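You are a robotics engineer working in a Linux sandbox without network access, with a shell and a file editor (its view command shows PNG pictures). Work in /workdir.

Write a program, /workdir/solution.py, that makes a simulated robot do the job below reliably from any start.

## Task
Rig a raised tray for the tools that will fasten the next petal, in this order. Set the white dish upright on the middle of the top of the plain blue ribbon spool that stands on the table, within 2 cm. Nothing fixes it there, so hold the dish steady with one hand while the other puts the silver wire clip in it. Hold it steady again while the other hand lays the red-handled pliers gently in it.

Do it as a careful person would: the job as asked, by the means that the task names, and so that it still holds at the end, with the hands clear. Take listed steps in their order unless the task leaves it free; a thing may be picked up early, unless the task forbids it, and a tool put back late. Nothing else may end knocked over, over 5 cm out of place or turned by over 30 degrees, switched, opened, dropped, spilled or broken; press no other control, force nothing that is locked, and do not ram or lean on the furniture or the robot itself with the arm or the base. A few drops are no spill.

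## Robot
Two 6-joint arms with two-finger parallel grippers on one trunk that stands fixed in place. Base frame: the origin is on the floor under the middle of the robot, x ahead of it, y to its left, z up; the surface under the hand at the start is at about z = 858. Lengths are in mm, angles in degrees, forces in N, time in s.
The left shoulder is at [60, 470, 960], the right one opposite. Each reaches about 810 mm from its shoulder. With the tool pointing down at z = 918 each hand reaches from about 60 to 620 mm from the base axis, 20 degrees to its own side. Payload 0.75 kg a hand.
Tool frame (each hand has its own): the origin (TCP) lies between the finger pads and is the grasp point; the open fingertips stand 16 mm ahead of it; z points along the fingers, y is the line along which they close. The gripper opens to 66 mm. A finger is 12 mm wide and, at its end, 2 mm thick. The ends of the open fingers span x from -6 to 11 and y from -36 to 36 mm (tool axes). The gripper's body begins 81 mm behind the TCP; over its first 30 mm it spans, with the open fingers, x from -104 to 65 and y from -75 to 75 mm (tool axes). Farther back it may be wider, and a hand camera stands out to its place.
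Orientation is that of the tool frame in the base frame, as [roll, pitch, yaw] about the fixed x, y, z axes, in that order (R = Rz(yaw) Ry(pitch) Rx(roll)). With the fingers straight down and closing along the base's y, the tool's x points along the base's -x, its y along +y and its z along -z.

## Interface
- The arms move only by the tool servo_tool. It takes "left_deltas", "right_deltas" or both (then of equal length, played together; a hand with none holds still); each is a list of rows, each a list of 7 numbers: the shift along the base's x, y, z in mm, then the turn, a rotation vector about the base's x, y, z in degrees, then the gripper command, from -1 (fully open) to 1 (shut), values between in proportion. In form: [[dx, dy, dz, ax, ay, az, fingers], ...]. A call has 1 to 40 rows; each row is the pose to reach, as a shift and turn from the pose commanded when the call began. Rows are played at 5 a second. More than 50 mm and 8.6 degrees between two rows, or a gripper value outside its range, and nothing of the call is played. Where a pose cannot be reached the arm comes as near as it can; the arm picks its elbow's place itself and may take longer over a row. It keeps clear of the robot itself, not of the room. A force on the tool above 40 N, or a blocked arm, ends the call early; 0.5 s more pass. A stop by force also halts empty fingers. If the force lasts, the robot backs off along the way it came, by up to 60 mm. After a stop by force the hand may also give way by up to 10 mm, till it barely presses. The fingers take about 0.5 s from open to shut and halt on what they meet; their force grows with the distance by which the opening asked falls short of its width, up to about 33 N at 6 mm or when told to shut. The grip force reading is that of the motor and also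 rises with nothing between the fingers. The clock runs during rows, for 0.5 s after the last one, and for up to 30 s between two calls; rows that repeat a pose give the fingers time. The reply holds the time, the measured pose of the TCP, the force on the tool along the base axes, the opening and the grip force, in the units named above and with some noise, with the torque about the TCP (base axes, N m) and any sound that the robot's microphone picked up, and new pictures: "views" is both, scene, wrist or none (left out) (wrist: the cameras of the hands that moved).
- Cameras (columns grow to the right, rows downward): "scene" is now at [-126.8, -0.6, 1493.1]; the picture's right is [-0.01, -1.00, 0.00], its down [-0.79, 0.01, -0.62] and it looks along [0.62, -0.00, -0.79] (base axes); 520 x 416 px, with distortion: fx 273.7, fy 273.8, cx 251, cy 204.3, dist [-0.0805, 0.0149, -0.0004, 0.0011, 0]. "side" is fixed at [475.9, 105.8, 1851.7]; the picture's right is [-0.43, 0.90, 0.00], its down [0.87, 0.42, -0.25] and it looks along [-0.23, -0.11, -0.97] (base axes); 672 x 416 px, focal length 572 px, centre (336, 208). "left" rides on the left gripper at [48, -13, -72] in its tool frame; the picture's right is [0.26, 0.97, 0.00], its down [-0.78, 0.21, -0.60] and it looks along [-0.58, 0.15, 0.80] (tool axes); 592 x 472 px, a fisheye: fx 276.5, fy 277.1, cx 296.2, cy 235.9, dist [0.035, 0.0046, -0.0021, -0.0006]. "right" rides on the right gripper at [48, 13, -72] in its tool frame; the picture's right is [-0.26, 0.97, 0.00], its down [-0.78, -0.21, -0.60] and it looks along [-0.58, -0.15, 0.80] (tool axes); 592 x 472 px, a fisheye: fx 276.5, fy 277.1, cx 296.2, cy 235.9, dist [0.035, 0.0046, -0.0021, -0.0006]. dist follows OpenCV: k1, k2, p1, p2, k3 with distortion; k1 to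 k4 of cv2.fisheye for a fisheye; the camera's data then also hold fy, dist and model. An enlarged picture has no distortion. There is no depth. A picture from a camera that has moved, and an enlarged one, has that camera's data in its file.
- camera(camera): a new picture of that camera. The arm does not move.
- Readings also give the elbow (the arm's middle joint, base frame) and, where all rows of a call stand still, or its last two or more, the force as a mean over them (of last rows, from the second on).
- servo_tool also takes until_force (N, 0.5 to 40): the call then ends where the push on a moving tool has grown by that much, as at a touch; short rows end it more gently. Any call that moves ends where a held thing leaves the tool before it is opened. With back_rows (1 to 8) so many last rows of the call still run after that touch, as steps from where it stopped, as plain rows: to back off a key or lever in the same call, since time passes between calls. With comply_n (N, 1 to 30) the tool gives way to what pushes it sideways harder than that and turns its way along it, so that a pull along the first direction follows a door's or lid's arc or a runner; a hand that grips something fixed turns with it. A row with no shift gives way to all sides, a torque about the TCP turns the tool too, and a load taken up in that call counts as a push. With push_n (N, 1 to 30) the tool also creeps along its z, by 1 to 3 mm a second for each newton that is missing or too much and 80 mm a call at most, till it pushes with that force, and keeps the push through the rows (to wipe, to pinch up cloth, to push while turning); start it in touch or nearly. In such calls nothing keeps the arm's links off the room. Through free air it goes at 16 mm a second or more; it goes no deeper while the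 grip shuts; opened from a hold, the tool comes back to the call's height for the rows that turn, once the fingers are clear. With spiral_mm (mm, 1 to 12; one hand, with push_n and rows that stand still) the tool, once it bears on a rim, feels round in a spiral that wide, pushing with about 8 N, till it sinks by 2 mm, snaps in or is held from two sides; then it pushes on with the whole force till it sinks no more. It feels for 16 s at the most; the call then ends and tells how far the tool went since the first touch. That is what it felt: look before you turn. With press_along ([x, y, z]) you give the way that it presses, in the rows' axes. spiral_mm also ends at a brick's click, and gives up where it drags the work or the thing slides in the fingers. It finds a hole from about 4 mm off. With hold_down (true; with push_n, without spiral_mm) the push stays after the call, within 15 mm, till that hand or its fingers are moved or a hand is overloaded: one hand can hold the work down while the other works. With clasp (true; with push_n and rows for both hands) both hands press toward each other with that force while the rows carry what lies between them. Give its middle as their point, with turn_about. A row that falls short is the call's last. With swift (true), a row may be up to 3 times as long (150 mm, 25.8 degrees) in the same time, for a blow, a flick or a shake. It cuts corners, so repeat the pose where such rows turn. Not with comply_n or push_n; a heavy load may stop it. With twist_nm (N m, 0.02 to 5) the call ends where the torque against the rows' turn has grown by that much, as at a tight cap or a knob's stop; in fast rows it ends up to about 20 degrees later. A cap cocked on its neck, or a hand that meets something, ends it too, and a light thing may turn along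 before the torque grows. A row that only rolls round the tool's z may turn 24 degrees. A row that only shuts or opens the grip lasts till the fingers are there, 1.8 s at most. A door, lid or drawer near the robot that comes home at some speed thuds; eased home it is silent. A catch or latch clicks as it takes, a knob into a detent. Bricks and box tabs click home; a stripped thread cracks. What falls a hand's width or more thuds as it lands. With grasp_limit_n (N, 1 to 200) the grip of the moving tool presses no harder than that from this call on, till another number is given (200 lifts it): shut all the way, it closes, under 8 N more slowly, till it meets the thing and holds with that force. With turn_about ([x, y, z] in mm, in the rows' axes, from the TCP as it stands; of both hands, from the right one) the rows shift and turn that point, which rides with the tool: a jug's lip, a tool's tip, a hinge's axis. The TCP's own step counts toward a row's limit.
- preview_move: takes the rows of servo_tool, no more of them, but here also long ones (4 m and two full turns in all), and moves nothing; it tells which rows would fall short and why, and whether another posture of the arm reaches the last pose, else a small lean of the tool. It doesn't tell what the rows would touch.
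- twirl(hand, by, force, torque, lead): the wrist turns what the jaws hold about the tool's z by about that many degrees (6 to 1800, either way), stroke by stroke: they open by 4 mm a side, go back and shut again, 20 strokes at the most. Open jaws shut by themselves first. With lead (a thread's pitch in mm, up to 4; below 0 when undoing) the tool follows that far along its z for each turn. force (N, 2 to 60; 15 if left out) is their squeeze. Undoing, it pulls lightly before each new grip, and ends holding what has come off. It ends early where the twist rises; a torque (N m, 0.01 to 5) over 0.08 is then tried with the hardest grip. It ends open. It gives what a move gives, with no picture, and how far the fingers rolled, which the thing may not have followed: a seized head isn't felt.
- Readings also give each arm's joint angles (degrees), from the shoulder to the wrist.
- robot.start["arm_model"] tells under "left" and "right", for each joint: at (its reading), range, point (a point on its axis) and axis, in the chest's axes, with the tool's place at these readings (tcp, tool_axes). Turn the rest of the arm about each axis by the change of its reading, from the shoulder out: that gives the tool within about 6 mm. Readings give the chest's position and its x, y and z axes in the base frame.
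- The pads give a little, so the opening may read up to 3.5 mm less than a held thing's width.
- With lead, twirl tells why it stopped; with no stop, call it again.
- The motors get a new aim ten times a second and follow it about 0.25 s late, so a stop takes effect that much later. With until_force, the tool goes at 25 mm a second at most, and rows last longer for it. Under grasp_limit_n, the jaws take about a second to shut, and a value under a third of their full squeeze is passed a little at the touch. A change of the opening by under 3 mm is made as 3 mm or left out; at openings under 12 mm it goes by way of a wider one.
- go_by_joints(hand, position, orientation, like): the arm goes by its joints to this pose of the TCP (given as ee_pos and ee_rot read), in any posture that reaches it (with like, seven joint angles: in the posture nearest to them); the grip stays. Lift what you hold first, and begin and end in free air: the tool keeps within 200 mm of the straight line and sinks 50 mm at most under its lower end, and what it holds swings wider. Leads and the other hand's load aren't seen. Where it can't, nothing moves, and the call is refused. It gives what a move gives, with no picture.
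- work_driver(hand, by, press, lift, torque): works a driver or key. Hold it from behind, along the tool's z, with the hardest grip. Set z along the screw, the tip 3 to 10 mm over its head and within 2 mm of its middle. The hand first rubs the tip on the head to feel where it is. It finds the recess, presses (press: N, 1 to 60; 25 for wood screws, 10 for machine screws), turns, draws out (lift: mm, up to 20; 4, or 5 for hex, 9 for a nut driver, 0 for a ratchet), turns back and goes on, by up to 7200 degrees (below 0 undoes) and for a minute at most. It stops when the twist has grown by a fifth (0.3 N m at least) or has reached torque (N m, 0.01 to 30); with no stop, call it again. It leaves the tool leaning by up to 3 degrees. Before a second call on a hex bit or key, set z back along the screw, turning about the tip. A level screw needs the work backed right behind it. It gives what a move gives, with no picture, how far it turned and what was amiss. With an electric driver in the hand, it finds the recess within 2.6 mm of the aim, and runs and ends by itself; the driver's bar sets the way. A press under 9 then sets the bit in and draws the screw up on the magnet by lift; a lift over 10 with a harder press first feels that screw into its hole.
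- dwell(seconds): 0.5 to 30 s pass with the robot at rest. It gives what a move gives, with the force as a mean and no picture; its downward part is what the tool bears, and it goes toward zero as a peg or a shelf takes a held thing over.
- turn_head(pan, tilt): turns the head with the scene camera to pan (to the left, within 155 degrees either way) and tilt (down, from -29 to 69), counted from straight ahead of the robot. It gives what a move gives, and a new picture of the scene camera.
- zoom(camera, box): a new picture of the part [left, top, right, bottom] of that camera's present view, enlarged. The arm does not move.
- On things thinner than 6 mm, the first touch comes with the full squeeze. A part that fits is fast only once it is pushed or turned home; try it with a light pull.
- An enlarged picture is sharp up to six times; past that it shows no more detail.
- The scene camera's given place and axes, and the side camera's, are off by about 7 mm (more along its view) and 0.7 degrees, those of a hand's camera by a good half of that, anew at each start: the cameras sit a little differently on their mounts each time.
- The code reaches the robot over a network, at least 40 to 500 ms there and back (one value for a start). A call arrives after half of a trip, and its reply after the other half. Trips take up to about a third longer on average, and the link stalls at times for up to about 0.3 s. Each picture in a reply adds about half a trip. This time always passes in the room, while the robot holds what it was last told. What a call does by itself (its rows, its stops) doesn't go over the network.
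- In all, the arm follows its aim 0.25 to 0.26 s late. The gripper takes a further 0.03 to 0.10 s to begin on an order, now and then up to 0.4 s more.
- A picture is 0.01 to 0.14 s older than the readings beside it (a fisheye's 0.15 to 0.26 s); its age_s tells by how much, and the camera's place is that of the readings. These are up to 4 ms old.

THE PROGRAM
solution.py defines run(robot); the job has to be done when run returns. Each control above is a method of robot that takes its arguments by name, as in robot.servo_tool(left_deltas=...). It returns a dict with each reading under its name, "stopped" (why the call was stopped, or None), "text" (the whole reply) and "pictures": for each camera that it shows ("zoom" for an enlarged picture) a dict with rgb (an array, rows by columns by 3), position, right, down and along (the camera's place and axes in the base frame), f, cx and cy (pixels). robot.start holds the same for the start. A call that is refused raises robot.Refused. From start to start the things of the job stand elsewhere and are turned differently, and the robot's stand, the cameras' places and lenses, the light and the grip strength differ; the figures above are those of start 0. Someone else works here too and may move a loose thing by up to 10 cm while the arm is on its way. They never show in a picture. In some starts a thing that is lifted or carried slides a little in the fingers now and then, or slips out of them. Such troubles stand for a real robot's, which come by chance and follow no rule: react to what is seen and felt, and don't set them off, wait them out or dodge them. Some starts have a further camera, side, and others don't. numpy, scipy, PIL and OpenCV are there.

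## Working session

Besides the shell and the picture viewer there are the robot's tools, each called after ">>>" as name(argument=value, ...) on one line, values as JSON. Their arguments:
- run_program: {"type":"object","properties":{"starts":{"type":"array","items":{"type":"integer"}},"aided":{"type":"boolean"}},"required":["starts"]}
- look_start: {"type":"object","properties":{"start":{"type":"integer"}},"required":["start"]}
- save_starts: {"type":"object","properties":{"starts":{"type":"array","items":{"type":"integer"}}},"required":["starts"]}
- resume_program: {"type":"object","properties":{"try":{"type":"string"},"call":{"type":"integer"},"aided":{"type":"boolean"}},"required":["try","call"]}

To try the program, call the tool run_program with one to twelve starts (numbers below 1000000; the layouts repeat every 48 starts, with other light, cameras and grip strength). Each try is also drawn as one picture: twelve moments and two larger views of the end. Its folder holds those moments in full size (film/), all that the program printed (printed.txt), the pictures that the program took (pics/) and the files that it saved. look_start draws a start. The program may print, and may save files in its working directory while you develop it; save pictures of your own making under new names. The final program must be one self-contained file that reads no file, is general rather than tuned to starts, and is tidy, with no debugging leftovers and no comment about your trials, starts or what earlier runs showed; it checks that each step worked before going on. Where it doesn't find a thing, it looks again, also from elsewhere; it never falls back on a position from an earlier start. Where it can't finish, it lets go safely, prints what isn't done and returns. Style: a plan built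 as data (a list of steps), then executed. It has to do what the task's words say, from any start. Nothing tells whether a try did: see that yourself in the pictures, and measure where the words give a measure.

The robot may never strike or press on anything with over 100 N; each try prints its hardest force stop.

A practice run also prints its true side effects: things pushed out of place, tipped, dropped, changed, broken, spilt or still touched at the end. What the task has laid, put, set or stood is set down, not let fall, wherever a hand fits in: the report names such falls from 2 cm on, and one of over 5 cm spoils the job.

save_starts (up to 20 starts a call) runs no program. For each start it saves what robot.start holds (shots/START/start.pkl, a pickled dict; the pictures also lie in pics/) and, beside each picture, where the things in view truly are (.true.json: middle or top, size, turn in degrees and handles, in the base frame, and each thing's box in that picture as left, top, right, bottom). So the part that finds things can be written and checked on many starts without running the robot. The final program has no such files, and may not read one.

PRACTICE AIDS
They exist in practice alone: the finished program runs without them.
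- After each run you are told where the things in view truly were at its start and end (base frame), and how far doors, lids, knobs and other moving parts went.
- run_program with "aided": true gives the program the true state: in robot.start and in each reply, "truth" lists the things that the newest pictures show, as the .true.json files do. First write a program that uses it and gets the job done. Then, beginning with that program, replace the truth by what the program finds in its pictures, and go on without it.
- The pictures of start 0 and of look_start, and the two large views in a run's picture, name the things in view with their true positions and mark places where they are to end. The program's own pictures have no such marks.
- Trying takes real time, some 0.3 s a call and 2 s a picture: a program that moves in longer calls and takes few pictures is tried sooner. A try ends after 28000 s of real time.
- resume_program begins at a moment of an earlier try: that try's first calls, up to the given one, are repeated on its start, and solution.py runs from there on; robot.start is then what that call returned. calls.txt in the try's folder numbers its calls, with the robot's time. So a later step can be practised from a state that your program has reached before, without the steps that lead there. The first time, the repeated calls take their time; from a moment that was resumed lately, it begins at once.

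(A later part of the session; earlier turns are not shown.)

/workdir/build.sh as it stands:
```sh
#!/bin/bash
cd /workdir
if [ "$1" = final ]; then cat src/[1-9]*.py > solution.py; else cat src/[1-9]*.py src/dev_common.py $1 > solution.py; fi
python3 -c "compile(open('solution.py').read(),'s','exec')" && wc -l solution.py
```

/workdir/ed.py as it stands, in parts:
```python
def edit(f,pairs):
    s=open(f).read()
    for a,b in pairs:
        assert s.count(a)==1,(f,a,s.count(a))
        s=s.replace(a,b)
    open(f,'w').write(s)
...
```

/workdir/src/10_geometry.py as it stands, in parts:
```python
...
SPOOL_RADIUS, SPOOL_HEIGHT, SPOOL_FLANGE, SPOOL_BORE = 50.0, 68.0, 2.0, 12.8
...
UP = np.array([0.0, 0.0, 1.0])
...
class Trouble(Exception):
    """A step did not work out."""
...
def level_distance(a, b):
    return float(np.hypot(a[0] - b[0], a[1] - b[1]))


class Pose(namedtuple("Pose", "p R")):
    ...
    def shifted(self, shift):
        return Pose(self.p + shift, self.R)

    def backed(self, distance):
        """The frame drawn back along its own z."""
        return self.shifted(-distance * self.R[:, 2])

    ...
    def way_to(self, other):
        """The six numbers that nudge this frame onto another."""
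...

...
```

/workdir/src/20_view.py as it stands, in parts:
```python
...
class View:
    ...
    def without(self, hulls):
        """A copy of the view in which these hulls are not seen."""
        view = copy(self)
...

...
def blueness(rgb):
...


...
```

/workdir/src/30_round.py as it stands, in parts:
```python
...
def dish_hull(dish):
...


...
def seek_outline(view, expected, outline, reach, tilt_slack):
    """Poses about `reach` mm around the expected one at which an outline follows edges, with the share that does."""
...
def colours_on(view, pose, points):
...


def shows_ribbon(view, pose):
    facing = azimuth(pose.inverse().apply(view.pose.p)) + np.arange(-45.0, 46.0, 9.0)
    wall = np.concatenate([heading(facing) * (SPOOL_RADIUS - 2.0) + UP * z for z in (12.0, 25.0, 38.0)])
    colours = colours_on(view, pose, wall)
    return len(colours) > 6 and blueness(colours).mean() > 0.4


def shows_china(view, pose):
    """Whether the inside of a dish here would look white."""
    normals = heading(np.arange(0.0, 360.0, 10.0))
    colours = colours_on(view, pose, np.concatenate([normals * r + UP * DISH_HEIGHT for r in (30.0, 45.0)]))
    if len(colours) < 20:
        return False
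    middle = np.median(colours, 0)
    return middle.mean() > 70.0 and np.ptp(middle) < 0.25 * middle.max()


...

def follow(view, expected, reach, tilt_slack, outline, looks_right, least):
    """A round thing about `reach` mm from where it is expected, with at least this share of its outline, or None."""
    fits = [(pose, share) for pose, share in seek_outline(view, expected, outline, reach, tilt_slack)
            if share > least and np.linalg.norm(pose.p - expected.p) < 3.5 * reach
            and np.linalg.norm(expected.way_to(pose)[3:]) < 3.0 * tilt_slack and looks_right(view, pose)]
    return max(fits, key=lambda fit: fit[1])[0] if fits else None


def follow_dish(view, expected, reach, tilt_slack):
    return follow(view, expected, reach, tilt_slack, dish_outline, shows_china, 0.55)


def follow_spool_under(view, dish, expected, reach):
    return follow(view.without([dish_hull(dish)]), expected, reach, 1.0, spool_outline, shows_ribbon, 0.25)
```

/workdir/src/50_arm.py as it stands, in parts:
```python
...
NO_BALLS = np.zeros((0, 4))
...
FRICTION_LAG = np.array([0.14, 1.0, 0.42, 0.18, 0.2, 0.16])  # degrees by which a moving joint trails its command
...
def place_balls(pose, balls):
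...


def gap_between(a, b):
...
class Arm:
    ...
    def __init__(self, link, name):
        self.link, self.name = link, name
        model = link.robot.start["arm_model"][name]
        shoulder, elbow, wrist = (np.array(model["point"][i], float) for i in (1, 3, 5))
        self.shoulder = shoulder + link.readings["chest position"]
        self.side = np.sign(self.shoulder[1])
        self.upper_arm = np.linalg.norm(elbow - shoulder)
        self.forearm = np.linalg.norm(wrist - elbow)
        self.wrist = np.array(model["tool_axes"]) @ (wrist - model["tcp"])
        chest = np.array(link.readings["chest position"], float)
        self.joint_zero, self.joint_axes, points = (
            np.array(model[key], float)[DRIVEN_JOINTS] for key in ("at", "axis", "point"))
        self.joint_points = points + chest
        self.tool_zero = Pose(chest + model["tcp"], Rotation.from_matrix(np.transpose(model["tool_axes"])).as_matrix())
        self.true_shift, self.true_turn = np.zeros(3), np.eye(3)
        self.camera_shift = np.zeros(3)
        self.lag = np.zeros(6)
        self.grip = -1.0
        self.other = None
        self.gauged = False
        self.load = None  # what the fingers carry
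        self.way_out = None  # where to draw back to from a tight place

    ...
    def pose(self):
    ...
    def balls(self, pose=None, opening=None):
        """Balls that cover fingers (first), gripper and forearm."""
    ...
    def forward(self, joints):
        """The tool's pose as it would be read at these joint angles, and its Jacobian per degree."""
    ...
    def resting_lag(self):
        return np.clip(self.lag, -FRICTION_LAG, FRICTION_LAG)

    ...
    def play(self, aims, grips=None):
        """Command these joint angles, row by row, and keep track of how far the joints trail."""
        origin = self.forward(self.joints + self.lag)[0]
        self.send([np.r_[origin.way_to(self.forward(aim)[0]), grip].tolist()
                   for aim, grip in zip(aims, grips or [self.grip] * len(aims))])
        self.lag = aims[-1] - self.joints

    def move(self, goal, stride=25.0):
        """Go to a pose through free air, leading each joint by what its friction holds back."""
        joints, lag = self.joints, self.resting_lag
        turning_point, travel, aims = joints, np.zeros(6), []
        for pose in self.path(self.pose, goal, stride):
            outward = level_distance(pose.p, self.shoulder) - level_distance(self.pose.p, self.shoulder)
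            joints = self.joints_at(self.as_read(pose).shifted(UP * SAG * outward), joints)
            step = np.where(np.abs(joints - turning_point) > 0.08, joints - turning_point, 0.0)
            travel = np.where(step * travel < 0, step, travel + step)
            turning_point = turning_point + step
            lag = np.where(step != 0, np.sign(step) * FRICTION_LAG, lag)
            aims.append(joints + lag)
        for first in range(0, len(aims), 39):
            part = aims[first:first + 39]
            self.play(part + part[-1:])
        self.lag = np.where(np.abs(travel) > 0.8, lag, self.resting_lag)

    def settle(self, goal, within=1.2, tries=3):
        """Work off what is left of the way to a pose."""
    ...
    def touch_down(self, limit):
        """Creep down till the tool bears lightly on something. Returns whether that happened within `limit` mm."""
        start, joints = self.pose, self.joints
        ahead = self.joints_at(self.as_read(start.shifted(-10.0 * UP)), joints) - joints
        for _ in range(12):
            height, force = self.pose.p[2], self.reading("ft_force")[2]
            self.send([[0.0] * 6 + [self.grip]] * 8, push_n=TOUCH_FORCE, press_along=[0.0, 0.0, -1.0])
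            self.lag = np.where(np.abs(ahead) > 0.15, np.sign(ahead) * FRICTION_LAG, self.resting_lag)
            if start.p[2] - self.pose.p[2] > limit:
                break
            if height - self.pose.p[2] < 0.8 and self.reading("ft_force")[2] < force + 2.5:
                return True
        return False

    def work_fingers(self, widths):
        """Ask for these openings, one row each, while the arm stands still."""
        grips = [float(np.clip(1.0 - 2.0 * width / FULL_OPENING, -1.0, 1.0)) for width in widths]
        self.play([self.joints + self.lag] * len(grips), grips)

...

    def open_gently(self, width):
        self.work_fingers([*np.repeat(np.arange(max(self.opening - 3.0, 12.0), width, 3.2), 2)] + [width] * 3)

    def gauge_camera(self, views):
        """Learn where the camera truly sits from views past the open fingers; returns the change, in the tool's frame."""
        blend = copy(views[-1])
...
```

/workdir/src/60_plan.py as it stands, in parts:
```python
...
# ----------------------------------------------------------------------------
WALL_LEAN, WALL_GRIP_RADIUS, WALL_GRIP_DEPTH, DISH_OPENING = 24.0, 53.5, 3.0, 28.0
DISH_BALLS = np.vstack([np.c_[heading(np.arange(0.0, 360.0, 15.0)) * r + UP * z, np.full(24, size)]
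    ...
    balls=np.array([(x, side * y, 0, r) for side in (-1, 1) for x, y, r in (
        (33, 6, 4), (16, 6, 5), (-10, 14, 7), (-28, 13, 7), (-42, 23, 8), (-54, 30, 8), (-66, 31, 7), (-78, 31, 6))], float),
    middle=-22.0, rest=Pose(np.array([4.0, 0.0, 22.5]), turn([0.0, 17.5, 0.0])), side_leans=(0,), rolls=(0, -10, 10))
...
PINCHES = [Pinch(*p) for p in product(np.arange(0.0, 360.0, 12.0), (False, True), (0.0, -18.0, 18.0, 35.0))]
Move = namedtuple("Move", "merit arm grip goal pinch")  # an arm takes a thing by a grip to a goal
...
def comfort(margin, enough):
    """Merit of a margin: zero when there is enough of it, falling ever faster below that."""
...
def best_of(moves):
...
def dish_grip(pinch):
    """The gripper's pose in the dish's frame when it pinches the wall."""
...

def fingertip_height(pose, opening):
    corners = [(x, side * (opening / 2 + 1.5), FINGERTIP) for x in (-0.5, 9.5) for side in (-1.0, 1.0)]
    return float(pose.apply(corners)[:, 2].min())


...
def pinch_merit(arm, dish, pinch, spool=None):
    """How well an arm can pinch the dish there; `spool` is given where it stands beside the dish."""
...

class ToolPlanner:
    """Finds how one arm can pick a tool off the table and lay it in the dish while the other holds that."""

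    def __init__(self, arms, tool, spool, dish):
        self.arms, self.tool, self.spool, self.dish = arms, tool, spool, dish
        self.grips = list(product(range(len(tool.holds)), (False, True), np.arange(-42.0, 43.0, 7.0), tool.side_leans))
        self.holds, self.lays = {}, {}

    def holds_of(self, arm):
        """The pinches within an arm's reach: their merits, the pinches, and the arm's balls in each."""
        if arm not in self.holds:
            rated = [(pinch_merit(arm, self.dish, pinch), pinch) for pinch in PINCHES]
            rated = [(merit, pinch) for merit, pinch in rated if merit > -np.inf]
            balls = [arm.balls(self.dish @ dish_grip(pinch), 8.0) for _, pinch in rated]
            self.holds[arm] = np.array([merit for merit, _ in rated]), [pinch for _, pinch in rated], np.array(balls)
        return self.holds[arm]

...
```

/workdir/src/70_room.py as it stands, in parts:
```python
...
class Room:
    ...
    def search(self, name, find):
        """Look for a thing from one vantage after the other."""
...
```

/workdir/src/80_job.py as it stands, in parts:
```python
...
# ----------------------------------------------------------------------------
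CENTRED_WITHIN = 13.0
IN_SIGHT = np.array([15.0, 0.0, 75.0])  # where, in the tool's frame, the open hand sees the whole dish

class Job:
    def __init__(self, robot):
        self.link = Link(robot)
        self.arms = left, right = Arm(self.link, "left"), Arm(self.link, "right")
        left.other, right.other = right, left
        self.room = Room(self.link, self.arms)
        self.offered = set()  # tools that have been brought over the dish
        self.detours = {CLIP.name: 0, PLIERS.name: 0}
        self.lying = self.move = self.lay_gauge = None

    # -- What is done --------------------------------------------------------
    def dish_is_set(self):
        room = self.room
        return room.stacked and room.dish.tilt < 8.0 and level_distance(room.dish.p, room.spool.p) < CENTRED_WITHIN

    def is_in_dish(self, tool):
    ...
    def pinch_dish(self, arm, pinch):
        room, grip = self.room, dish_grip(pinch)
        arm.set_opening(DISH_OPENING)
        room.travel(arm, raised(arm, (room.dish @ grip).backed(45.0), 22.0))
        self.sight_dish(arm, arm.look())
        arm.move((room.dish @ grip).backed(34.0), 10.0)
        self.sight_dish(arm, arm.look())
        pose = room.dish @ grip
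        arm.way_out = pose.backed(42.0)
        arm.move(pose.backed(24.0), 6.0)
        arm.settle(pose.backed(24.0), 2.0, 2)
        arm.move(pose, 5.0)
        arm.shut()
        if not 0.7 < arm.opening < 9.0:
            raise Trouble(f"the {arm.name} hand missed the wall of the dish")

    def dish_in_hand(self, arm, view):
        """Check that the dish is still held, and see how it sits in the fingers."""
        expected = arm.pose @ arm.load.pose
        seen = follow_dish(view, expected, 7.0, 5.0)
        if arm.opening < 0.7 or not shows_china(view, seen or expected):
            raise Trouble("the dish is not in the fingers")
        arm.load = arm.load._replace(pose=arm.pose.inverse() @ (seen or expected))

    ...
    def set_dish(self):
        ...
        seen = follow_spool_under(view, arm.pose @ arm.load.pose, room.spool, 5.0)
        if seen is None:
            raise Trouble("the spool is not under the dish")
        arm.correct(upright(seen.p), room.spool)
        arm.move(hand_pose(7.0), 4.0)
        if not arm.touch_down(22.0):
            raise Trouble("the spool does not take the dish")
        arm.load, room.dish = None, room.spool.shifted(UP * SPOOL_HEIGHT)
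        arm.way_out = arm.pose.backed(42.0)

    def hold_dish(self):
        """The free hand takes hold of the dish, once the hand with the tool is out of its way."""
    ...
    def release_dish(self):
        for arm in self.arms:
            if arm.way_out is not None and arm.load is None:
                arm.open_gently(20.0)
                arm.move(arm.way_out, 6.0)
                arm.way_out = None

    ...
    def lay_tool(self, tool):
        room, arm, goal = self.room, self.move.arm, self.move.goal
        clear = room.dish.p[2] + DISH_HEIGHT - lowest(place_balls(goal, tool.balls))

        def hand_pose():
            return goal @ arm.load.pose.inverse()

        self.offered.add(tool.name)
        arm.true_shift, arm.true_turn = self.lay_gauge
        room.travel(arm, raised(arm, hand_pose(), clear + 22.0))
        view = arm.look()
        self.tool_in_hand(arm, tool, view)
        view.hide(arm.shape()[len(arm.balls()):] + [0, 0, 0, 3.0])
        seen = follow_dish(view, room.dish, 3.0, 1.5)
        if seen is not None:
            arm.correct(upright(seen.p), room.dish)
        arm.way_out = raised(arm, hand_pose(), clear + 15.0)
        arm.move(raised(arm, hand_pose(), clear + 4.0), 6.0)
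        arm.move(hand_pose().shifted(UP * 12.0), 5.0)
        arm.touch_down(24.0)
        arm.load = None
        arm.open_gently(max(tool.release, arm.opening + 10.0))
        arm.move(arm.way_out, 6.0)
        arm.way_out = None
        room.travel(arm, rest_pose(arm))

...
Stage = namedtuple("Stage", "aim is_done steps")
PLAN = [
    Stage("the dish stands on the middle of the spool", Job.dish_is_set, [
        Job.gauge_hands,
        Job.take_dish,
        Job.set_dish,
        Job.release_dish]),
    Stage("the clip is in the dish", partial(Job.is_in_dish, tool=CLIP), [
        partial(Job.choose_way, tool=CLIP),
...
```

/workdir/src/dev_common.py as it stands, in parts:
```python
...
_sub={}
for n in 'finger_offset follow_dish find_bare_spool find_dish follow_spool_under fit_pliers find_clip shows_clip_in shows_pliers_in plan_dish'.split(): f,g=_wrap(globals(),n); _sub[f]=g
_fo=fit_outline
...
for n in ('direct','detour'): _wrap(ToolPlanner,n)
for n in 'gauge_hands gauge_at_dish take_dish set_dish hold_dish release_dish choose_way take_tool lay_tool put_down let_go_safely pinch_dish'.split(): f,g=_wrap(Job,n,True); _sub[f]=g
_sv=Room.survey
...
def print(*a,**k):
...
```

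View /workdir/v/a.png

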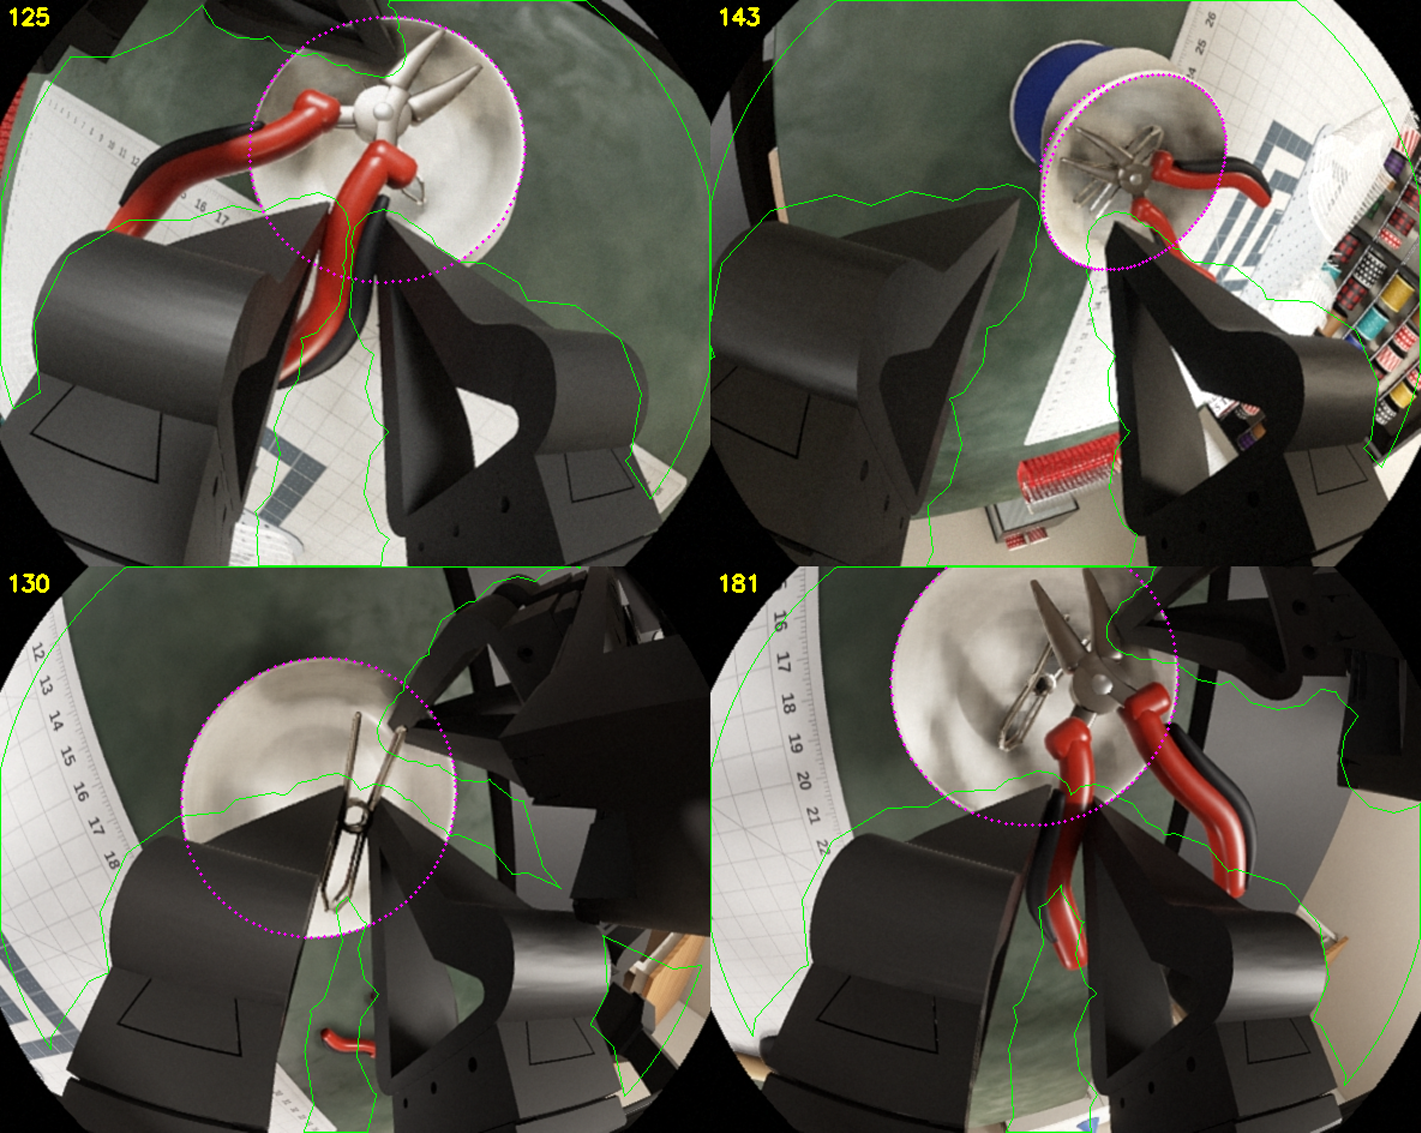

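```bash
cd /workdir && cp -r src src_014 && python3 - <<'E'
from ed import *
edit('src/30_round.py',[
('''for z in (12.0, 25.0, 38.0)])
    colours = colours_on(view, pose, wall)
    return len(colours) > 6 and blueness(colours).mean() > 0.4''','''for z in (16.0, 26.0, 36.0)])
    colours = colours_on(view, pose, wall)
    return len(colours) > 6 and blueness(colours).mean() > 0.2'''),
('''    middle = np.median(colours, 0)
    return middle.mean() > 70.0 and np.ptp(middle) < 0.25 * middle.max()''','''    light = np.percentile(colours, 70, 0)
    return light.mean() > 70.0 and np.ptp(light) < 0.3 * light.max()'''),
('''def follow(view, expected, reach, tilt_slack, outline, looks_right, least):
    """A round thing about `reach` mm from where it is expected, with at least this share of its outline, or None."""
    fits = [(pose, share) for pose, share in seek_outline(view, expected, outline, reach, tilt_slack)
            if share > least and np.linalg.norm(pose.p - expected.p) < 3.5 * reach
            and np.linalg.norm(expected.way_to(pose)[3:]) < 3.0 * tilt_slack and looks_right(view, pose)]
    return max(fits, key=lambda fit: fit[1])[0] if fits else None


def follow_dish(view, expected, reach, tilt_slack):
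    return follow(view, expected, reach, tilt_slack, dish_outline, shows_china, 0.55)


def follow_spool_under(view, dish, expected, reach):
    return follow(view.without([dish_hull(dish)]), expected, reach, 1.0, spool_outline, shows_ribbon, 0.25)
''','''def follow(view, expected, reach, tilt_slack, outline, least):
    """A round thing about `reach` mm from where it is expected, with at least this share of its outline, or None."""
    fits = [(pose, share) for pose, share in seek_outline(view, expected, outline, reach, tilt_slack)
            if share > least and np.linalg.norm(pose.p - expected.p) < 3.5 * reach
            and np.linalg.norm(expected.way_to(pose)[3:]) < 3.0 * tilt_slack]
    return max(fits, key=lambda fit: fit[1])[0] if fits else None


def follow_dish(view, expected, reach, tilt_slack, least=0.55):
    return follow(view, expected, reach, tilt_slack, dish_outline, least)


def follow_spool_under(view, dish, expected, reach):
    view = view.without([dish_hull(dish)])
    spool = follow(view, expected, reach, 1.0, spool_outline, 0.25)
    return spool if spool is not None and shows_ribbon(view, spool) else None
''')])
edit('src/50_arm.py',[
('''        self.lag = np.zeros(6)
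        self.grip = -1.0''','''        self.aim = self.joints  # the joint angles that the motors are pulling toward
        self.grip = -1.0'''),
('''        return np.clip(self.lag, -FRICTION_LAG, FRICTION_LAG)''','''        return np.clip(self.aim - self.joints, -FRICTION_LAG, FRICTION_LAG)

    def note_travel(self, travel, least):
        """Joints that have just travelled trail their aim by what friction holds back."""
        self.aim = self.joints + np.where(np.abs(travel) > least, np.sign(travel) * FRICTION_LAG, self.resting_lag)'''),
('''            self.lag = np.zeros(6)
            raise''','''            self.aim = self.joints
            raise'''),
('''        """Command these joint angles, row by row, and keep track of how far the joints trail."""
        origin = self.forward(self.joints + self.lag)[0]''','''        """Command these joint angles, row by row."""
        origin = self.forward(self.aim)[0]'''),
('''        self.lag = aims[-1] - self.joints
''','''        self.aim = aims[-1]
'''),
('''        self.lag = np.where(np.abs(travel) > 0.8, lag, self.resting_lag)
''','''        self.note_travel(travel, 0.8)
'''),
('''            self.lag = np.where(np.abs(ahead) > 0.15, np.sign(ahead) * FRICTION_LAG, self.resting_lag)
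''','''            self.note_travel(ahead, 0.15)
'''),
('''        """Ask for these openings, one row each, while the arm stands still."""''','''        """Ask for these openings, one row each. The arm is told to stay where it is, which keeps it from creeping."""'''),
('''        self.play([self.joints + self.lag] * len(grips), grips)''','''        self.play([self.joints] * len(grips), grips)'''),
('''    def open_gently(self, width):
        self.work_fingers([*np.repeat(np.arange(max(self.opening - 3.0, 12.0), width, 3.2), 2)] + [width] * 3)
''','''    def open_gently(self, width):
        before = self.joints
        self.work_fingers([*np.arange(max(self.opening - 3.0, 12.0), width, 3.2)] + [width] * 3)
        self.note_travel(self.joints - before, 0.25)
'''),
])
edit('src/60_plan.py',[
('24.0, 53.5, 3.0, 28.0','24.0, 53.5, 3.0, 30.0'),
('(33, 6, 4), (16, 6, 5)','(33, 8, 4), (16, 6, 5)'),
('dish_grip(pinch), 8.0) for _, pinch in rated]','dish_grip(pinch), 20.0) for _, pinch in rated]'),
('''def fingertip_height(''','''def off_the_wall(pose):
    """The way out from a pinch: steeper than the wall, since the arm lags most in rising."""
    return pose.backed(25.0).shifted(UP * 24.0)


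def fingertip_height('''),
('''class ToolPlanner:''','''def plan_slide(arms, dish, contents):
    """The best pinch on the dish where it stands, clear of the balls `contents`."""
    def merit(arm, pinch):
        room = gap_between(arm.balls(dish @ dish_grip(pinch), DISH_OPENING), contents)
        return pinch_merit(arm, dish, pinch) + float(comfort(room, 16.0))

    return best_of(Move(merit(arm, pinch), arm, None, None, pinch) for arm, pinch in product(arms, PINCHES))


class ToolPlanner:'''),
])
edit('src/80_job.py',[
('''CENTRED_WITHIN = 13.0
''','''CENTRED_WITHIN = (9.0, 12.5, 17.0)  # with no, one and both tools in the dish: each hold may shift it a little
'''),
('''        self.lying = self.move = self.lay_gauge = None
''','''        self.lying = self.move = self.lay_gauge = None
        self.contents = NO_BALLS  # the tool that was laid last
'''),
('''        return room.stacked and room.dish.tilt < 8.0 and level_distance(room.dish.p, room.spool.p) < CENTRED_WITHIN
''','''        return room.stacked and room.dish.tilt < 8.0 and level_distance(room.dish.p, room.spool.p) < 28.0

    def dish_is_centred(self):
        return level_distance(self.room.dish.p, self.room.spool.p) < CENTRED_WITHIN[len(self.offered)]
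'''),
('''        arm.way_out = pose.backed(42.0)
        arm.move(pose.backed(24.0), 6.0)
        arm.settle(pose.backed(24.0), 2.0, 2)
        arm.move(pose, 5.0)
''','''        arm.way_out = off_the_wall(pose)
        arm.move(pose.backed(24.0), 6.0)
        arm.settle(pose.backed(24.0), 2.0, 2)
        arm.move(pose, 5.0)
        arm.settle(pose, 2.5, 2)
'''),
('''        if arm.opening < 0.7 or not shows_china(view, seen or expected):''','''        if arm.opening < 0.7 or not (seen or shows_china(view, expected)):'''),
('''        arm.way_out = arm.pose.backed(42.0)

''','''        arm.way_out = off_the_wall(arm.pose)

    def centre_dish(self):
        """Slide the dish to the middle of the spool."""
        room = self.room
        move = plan_slide(self.arms, room.dish, self.contents)
        if move.merit == -np.inf:
            raise Trouble("the dish is out of reach")
        self.pinch_dish(move.arm, move.pinch)
        centred = room.spool.shifted(UP * SPOOL_HEIGHT)
        move.arm.move(move.arm.pose.shifted(centred.p - room.dish.p + UP), 3.0)
        room.dish, move.arm.way_out = centred, off_the_wall(move.arm.pose)

'''),
('''                arm.open_gently(20.0)
''','''                arm.open_gently(DISH_OPENING)
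'''),
('''follow_dish(view, room.dish, 3.0, 1.5)''','''follow_dish(view, room.dish, 3.0, 1.5, 0.35)'''),
('''        arm.load = None
        arm.open_gently(max(tool.release''','''        arm.load, self.contents = None, place_balls(goal, tool.balls)
        arm.open_gently(max(tool.release'''),
('''    Stage("the dish stands on the middle of the spool", Job.dish_is_set, [
        Job.gauge_hands,
        Job.take_dish,
        Job.set_dish,
        Job.release_dish]),
''','''    Stage("the dish stands on the spool", Job.dish_is_set, [
        Job.gauge_hands,
        Job.take_dish,
        Job.set_dish,
        Job.release_dish]),
    Stage("the dish is on the spool's middle", Job.dish_is_centred, [
        Job.centre_dish,
        Job.release_dish]),
'''),
])
edit('src/dev_common.py',[("gauge_hands gauge_at_dish","gauge_hands centre_dish gauge_at_dish"),("plan_dish'","plan_dish plan_slide'")])
E
grep -n "\.lag" src/*.py; ./build.sh; cat t5.py; (time python3 t5.py $(seq 0 47)) 2>&1 | cut -c1-170 | tail -55
```

```text
1767 solution.py
from dev import *
class FR:
    def __init__(s,d): s.start=d
def layout(s):
    d=pickle.load(open(f'shots/{s}/start.pkl','rb')); T={}
    for f in glob.glob(f'shots/{s}/pics/*.true.json'):
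        for t in json.load(open(f))['things']: T[t['name']]=t
    L=Link(FR(d)); 
    sp=upright(T['spare plain ribbon spool']['centre'][:2]+[858]); di=upright(T['sprinkle dish']['centre'][:2]+[858])
    cl=upright(T['wire clip']['centre'],T['wire clip']['yaw'])
    pl=upright(T['pliers handle']['pivot'],T['needle nose pliers']['yaw']+11)
    l,r=Arm(L,'left'),Arm(L,'right'); l.other,r.other=r,l
    return l,r,sp,di,cl,pl
def desc(c,tool,dish):
    if c.arm is None: return 'NONE'
    P=c.goal@c.grip; z=c.grip.R[:,2]; H=dish@dish_grip(c.pinch); hb=c.arm.other.balls(H,4)
    return f'{c.merit:5.1f} {c.arm.name[0]} pk({np.degrees(np.arcsin(-z[0])):3.0f},{np.degrees(np.arcsin(-z[1])):3.0f},f{int(c.grip.R[0,0]>0)}) y{c.goal.yaw:4.0f} e{c.arm.ease(P):3.0f} h{c.pinch[0]:3.0f},{c.pinch[1]:d},{c.pinch[2]:3.0f} e{c.arm.other.ease(H):3.0f} g{gap_between(c.arm.balls(P,tool.release),hb):3.0f},{gap_between(place_balls(c.goal,tool.balls),hb):3.0f}'
if __name__=='__main__':
  for s in map(int,sys.argv[1:]):
    left,right,sp,di,cl,pl=layout(s); arms=(left,right)
    t0=time.time(); m=plan_dish(arms,di,sp)
    dish=sp.shifted(UP*68); o=f'{s:2d} {m.merit:4.1f} {m.arm.name[0]} {m.pinch[0]:3.0f},{m.pinch[1]:d},{m.pinch[2]:3.0f} {m.goal.yaw:4.0f}'
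    for tool,ly in ((CLIP,cl),(PLIERS,pl)):
        pn=ToolPlanner(arms,tool,sp,dish); c=pn.direct(ly); o+=' | '+desc(c,tool,dish)
        if c.merit<-6:
            spots=[p for p in product(np.arange(300,441,45),np.arange(-300,330,45)) if level_distance(p,sp.p)>150]
            d=pn.detour(ly,spots)
            if d.arm: o+=f'\n      detour {d.merit:.1f} {d.arm.name} to {d.goal.p[:2]} {wrap(d.goal.yaw-ly.yaw):.0f} -> '+desc(pn.direct(d.goal),tool,dish)
    print(o,'%.0fs'%(time.time()-t0),flush=True)
 2 -1.9 r 288,0,  0    0 |  -3.4 l pk(-21, -0,f1) y-132 e 32 h252,1, 35 e 69 g 27, 17 |  -1.1 l pk(-18, 11,f1) y -48 e 23 h252,0,  0 e 59 g 32, 22 12s
 3 -4.0 r 240,0, 18  -24 |  -3.5 l pk( 21, -0,f0) y  84 e 87 h288,1, 35 e 41 g 27, 17 |  -3.0 l pk(-18, 11,f1) y -36 e 39 h264,0,-18 e 23 g 30, 21 14s
 4 -2.3 r 276,0,  0  -12 |  -6.9 r pk(-35,  9,f0) y  48 e 44 h 24,0, 35 e 47 g 30, 17
      detour -7.0 left to [300. 150.] -59 ->  -3.6 l pk(-21, 10,f1) y -72 e 33 h252,0,  0 e 76 g 18, 19 |  -1.1 l pk(-18, 11,f1) y -48 e 29 h252,0,  0 e 76 g 32, 22 21s
 5 -2.2 r 276,0,  0    0 |  -3.6 l pk(-21, 10,f1) y -72 e 26 h252,0,  0 e 71 g 18, 19 |  -1.4 l pk(-23, 14,f1) y -48 e 35 h252,0,  0 e 71 g 39, 22 6s
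 6 -1.9 r 288,0,  0    0 |  -3.1 r pk(-28, -0,f1) y 108 e 87 h 84,0, 35 e 53 g 31, 17 |  -2.0 l pk(-29, 18,f1) y   0 e 25 h300,0,  0 e 60 g 48, 22 9s
 7 -2.1 r 288,0,  0    0 |  -3.4 l pk( 21, -0,f0) y  48 e 33 h252,1, 35 e 69 g 27, 17 |  -1.1 l pk(-18, 11,f1) y -48 e 26 h252,0,  0 e 61 g 32, 22 20s
 8 -2.2 r 276,0,  0  -12 |  -3.4 l pk( 21, -0,f0) y  48 e 36 h252,1, 35 e 77 g 27, 17 |  -1.1 l pk(-18, 11,f1) y -60 e 36 h240,0,  0 e 71 g 32, 22 15s
 9 -2.2 r 264,0,  0    0 |  -3.6 l pk(-21, -0,f1) y-108 e 37 h276,1, 35 e 31 g 27, 17 |  -1.1 l pk(-18, 11,f1) y -48 e 27 h252,0,  0 e 76 g 32, 22 9s
10 -2.2 r 288,0,  0    0 |  -3.4 l pk( 21, -0,f0) y  36 e 41 h240,1, 35 e 96 g 27, 17 |  -1.3 l pk(-12,  7,f1) y  12 e 49 h312,0,  0 e 71 g 27, 22 16s
11 -2.1 r 300,0,  0    0 |  -3.4 l pk( 21, -0,f0) y  48 e 38 h252,1, 35 e 70 g 27, 17 |  -1.1 l pk(-18, 11,f1) y -60 e 41 h240,0,  0 e 53 g 32, 22 20s
12 -2.4 r 276,0,  0    0 |  -3.4 r pk( 21, -0,f0) y-156 e 35 h 12,0, 35 e 27 g 27, 15 |  -1.4 l pk(-23, 14,f1) y -48 e 35 h252,0,  0 e 74 g 39, 22 14s
13 -2.2 r 276,0,  0    0 |  -2.9 r pk(-21, -0,f1) y 132 e 41 h108,0, 35 e 77 g 27, 17 |  -1.4 l pk(-18, 11,f1) y  12 e 46 h312,0,  0 e 34 g 32, 22 12s
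14 -2.4 r 252,0,  0    0 |  -3.4 r pk( 21, 10,f1) y-132 e 27 h 24,0, 35 e 39 g 25, 17 |  -1.7 l pk(-29, 18,f1) y -48 e 37 h252,0,  0 e 69 g 30, 22 9s
15 -2.5 r 276,0,  0    0 |  -4.0 l pk( 28, -0,f0) y 156 e 33 h348,1, 35 e 35 g 33, 15 |  -2.0 l pk(-29,-18,f1) y-144 e 44 h276,0,  0 e 72 g 32, 21 9s
16 -3.0 r 264,0,  0  -12 |  -3.4 l pk( 21, -0,f0) y  60 e 63 h264,1, 35 e 60 g 27, 17 |  -1.2 l pk(-18, 11,f1) y -60 e 46 h240,0,  0 e 37 g 32, 22 14s
17 -1.9 r 288,0,  0    0 |  -3.4 l pk( 21, -0,f0) y 156 e 58 h  0,1, 35 e 75 g 27, 17 |  -1.1 l pk(-18, 11,f1) y   0 e 22 h300,0,  0 e 89 g 32, 22 9s
18 -2.4 r 276,0,  0    0 |  -3.4 r pk( 21, 10,f1) y-132 e 57 h 24,0, 35 e 36 g 25, 17 |  -1.7 l pk(-23,-14,f1) y-168 e 26 h252,0, 18 e 63 g 30, 22 8s
19 -1.8 r 276,0,  0    0 |  -3.4 l pk( 21, -0,f0) y  48 e 59 h252,1, 35 e 78 g 27, 17 |  -1.1 l pk(-18, 11,f1) y -48 e 37 h252,0,  0 e 70 g 32, 22 20s
20 -2.2 r 276,0,  0    0 |  -3.6 l pk( 21,-10,f0) y 108 e 27 h252,0,  0 e 72 g 18, 19 |  -1.4 l pk(-23, 14,f1) y -48 e 35 h252,0,  0 e 72 g 39, 22 8s
21 -2.5 r 264,0,  0  -12 |  -4.1 l pk(-21,-10,f1) y-132 e 27 h204,0, 35 e 63 g 21, 17 |  -2.2 l pk(-23,-14,f1) y-108 e 35 h204,0, 35 e 63 g 33, 18 6s
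22 -2.4 r 264,0,  0  -12 |  -3.7 r pk(-35, -0,f0) y  60 e 27 h 24,0, 35 e 67 g 27, 21 |  -1.9 l pk(-23,-14,f1) y 168 e 44 h228,0, 18 e 32 g 30, 22 10s
23 -2.1 r 276,0,  0    0 |  -3.4 l pk( 21, -0,f0) y  48 e 31 h252,1, 35 e 71 g 27, 17 |  -1.1 l pk(-18, 11,f1) y -48 e 31 h252,0,  0 e 66 g 32, 22 15s
24 -2.1 r 288,0,  0    0 |  -3.6 l pk( 21,-10,f0) y  96 e 45 h240,0,  0 e 57 g 18, 19 |  -1.1 l pk(-18, 11,f1) y -48 e 24 h252,0,  0 e 62 g 32, 22 9s
25 -2.4 r 276,0,  0    0 |  -3.9 l pk(-21, 10,f0) y -48 e 42 h336,1, 35 e 45 g 25, 17 |  -1.5 l pk(-23, 14,f1) y -48 e 25 h252,0,  0 e 68 g 39, 22 6s
26 -2.0 r 288,0,  0    0 |  -3.4 r pk( 21, 10,f0) y-108 e 38 h108,0,  0 e 68 g 21, 18 |  -1.5 l pk(-18, 11,f1) y  12 e 38 h300,0,  0 e 47 g 36, 19 11s
27 -2.1 r 276,0,  0    0 |  -3.4 l pk(-21, -0,f1) y -36 e 33 h348,1, 35 e 76 g 27, 17 |  -1.1 l pk(-18, 11,f1) y   0 e 31 h300,0,  0 e101 g 32, 22 13s
28 -1.9 r 288,0,  0    0 |  -3.8 l pk(-21, 10,f0) y-132 e 34 h252,1, 35 e 77 g 25, 17 |  -1.1 l pk(-18, 11,f1) y -84 e 33 h216,0,  0 e 68 g 32, 22 11s
29 -2.7 r 252,0,  0    0 | -10.9 r pk( 27,-19,f1) y -72 e 26 h132,1, 35 e 28 g 28, 17
      detour -9.1 left to [345.  60.] 116 ->  -3.6 r pk(-28, -0,f1) y  84 e 34 h 72,0, 35 e 30 g 33, 15 |  -2.4 l pk(-29, 18,f0) y -24 e 36 h276,0,  0 e 27 g 30, 22 17s
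30 -2.3 r 276,0,  0    0 |  -4.2 r pk(-21,-10,f0) y  84 e 36 h 72,0, 35 e 37 g 25, 15 |  -2.2 l pk(-29, 18,f0) y -12 e 31 h288,0,  0 e 49 g 30, 22 10s
31 -1.9 r 240,0,  0    0 |  -3.6 r pk(-28, -0,f1) y  84 e 38 h 72,0, 35 e 30 g 33, 15 |  -2.3 l pk(-29,-18,f1) y-108 e 36 h204,0, 18 e 61 g 30, 20 7s
32 -2.8 r 264,0,  0  -12 |  -3.8 l pk( 21,-10,f1) y  60 e 32 h264,1, 35 e 62 g 25, 17 |  -1.1 l pk(-18, 11,f1) y -60 e 52 h240,0,  0 e 53 g 32, 22 7s
33 -2.3 r 276,0,  0    0 |  -3.6 l pk( 21,-10,f0) y 108 e 28 h252,0,  0 e 70 g 18, 19 |  -1.1 l pk(-18, 11,f1) y -48 e 30 h252,0,  0 e 70 g 32, 22 15s
34 -2.3 r 252,0,  0    0 |  -7.1 r pk( 28,-10,f1) y -72 e 30 h132,1, 35 e 34 g 27, 17
      detour -6.1 right to [345. -75.] -125 ->  -3.6 r pk( 28, -0,f0) y -96 e 34 h 72,0, 35 e 28 g 33, 15 |  -2.4 l pk(-29, 18,f0) y -24 e 42 h276,0,  0 e 27 g 30, 22 13s
35 -1.8 r 288,0,  0    0 |  -3.4 l pk( 21, -0,f0) y  36 e 34 h240,1, 35 e 95 g 27, 17 |  -1.1 l pk(-18, 11,f1) y   0 e 19 h300,0,  0 e 79 g 32, 22 14s
36 -2.4 r 288,0,  0    0 |  -3.4 l pk( 21, -0,f0) y  36 e 78 h240,1, 35 e 95 g 27, 17 |  -1.1 l pk(-18, 11,f1) y -72 e 66 h228,0,  0 e 62 g 32, 22 11s
37 -2.1 r 276,0,  0    0 |  -2.9 r pk(-21, -0,f1) y 132 e 77 h108,0, 35 e 80 g 27, 17 |  -1.1 l pk(-18, 11,f1) y   0 e 25 h300,0,  0 e 99 g 32, 22 13s
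38 -2.7 r 264,0,  0    0 |  -3.4 l pk( 21, -0,f0) y  48 e 39 h252,1, 35 e 71 g 27, 17 |  -1.7 l pk(-23,-14,f1) y 168 e 30 h228,0, 18 e 64 g 30, 22 14s
39 -2.7 r 276,0,  0    0 |  -3.1 r pk(-28, -0,f1) y  36 e 21 h 12,0, 35 e 52 g 31, 17 |  -1.1 l pk(-18, 11,f1) y -48 e 32 h252,0,  0 e 71 g 32, 22 12s
40 -2.0 r 252,0,  0    0 |  -6.8 r pk( 27, 19,f1) y -84 e 37 h 72,0, 35 e 45 g 29, 17
      detour -3.0 left to [345. 105.] -124 ->  -3.0 r pk(-21, -0,f1) y 108 e 40 h 84,0, 35 e 49 g 27, 17 |  -2.5 l pk(-35, 21,f0) y -24 e 26 h276,0,  0 e 73 g 43, 22 12s
41 -2.6 r 252,0,  0    0 |  -4.5 l pk(-21,-10,f1) y-108 e 31 h228,0, 35 e 38 g 21, 17 |  -1.8 l pk(-29, 18,f1) y -48 e 26 h252,0,  0 e 50 g 30, 22 6s
42 -2.1 r 276,0,  0    0 |  -3.5 l pk( 21, -0,f0) y  60 e 26 h264,1, 35 e 46 g 27, 17 |  -2.1 l pk(-29, 18,f0) y -36 e 85 h264,0,  0 e 81 g 30, 22 8s
43 -2.0 r 276,0,  0    0 |  -6.4 l pk(-27,-19,f0) y -84 e 24 h252,0, 35 e 72 g 28, 17
      detour -6.2 left to [345.  60.] -7 ->  -2.9 r pk( 21, -0,f0) y -60 e 95 h 96,0, 35 e 68 g 27, 17 |  -1.4 l pk(-23, 14,f1) y   0 e 31 h300,0,  0 e 90 g 39, 22 14s
44 -2.1 r 276,0,  0    0 |  -3.6 l pk(-28, -0,f1) y -36 e 38 h348,1, 35 e 82 g 31, 17 |  -1.1 l pk(-18, 11,f1) y  12 e 39 h312,0,  0 e 85 g 32, 22 6s
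45 -2.2 r 276,0,  0    0 |  -3.0 r pk( 21, -0,f0) y -84 e 90 h 72,0, 35 e 39 g 27, 17 |  -3.0 l pk(-35,-21,f0) y-120 e 23 h300,0,  0 e 56 g 44, 21 8s
46 -2.5 r 276,0,  0  -24 |  -5.4 l pk(-28, -0,f0) y -84 e 31 h216,0, 35 e 55 g 16, 29 |  -1.9 l pk(-29, 18,f1) y -36 e 23 h252,0,  0 e 41 g 31, 20 5s
47 -2.7 r 276,0,  0    0 |  -3.0 r pk( 21, -0,f0) y -60 e 30 h 96,0, 35 e 46 g 27, 17 |  -1.4 l pk(-23, 14,f1) y -48 e 31 h252,0,  0 e 66 g 39, 22 16s

real	9m35.530s
user	9m8.566s
sys	0m9.338s
```

```bash
cd /workdir && ./build.sh && cat > rep.py <<'E'
"""Compact report of run folders."""
import sys,re,glob,numpy as np
def rep(f):
    T={}; out=[]; last=None; t=0; ev=[]
    for l in open(f+'/dev.txt'):
        m=re.match(r' *(\d+) +(\d+) (.*)',l)
        if not m: out.append(l.rstrip()[:150]); continue
        n,t,x=int(m[1]),int(m[2]),m[3].strip()
        m=re.match(r'TRUE (\w+) \((.*)\) (\S+) (\S+)',x)
        if m: T[m[1]]=(np.array(eval(m[2])),float(m[3]),float(m[4])); continue
        if x.startswith('spool <'):
            off=re.search(r'off (\S+)',x)[1]
            tr=(T['dish'][0]-T['spool'][0])[:2] if 'dish' in T and 'spool' in T else ''
            ev.append(f'[{n}: off {off}'+(f' true {np.hypot(*tr):.0f}' if len(tr) else '')+']')
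        elif x.startswith('> ') and x.split()[1] in ('take_dish','centre_dish','take_tool','put_down'): ev.append(x[2:].split('<')[0].strip())
        elif x.startswith('shut'): ev.append('w'+x.split()[2])
        elif x.startswith('-> False'): ev.append(f'NOTOUCH@{n}')
        elif x.startswith(('PRINT','STOPPED','SOUND')): ev.append(f'\n   {n} {x[:110]}\n  ')
        elif '= None' in x and x.startswith('follow'): ev.append(f'{x.split()[0]}:None@{n}')
    print(f[5:],t,'s',' '.join(ev).rstrip()); 
    for o in out: print('  !',o)
for a in sys.argv[1:]:
    for f in sorted(glob.glob(f'runs/{a}*')): rep(f)
E
python3 rep.py 014_start0
```

```text
1767 solution.py
014_start0 541 s [6: off 237.3 true 238] take_dish w3.1 follow_spool_under:None@35 follow_spool_under:None@44 follow_spool_under:None@53 
   57 PRINT Trouble: the spool is not under the dish.
   put_down right [70: off 236.3 true 237] take_dish w3.0 [99: off 2.4 true 3] take_tool clip w9.4 w2.2 [146: off 7.3 true 8] take_tool pliers w12.0 w4.3 follow_dish:None@181 [195: off 10.9 true 12] 
   197 PRINT Done: the dish stands on the spool with the clip and the pliers in it.
```

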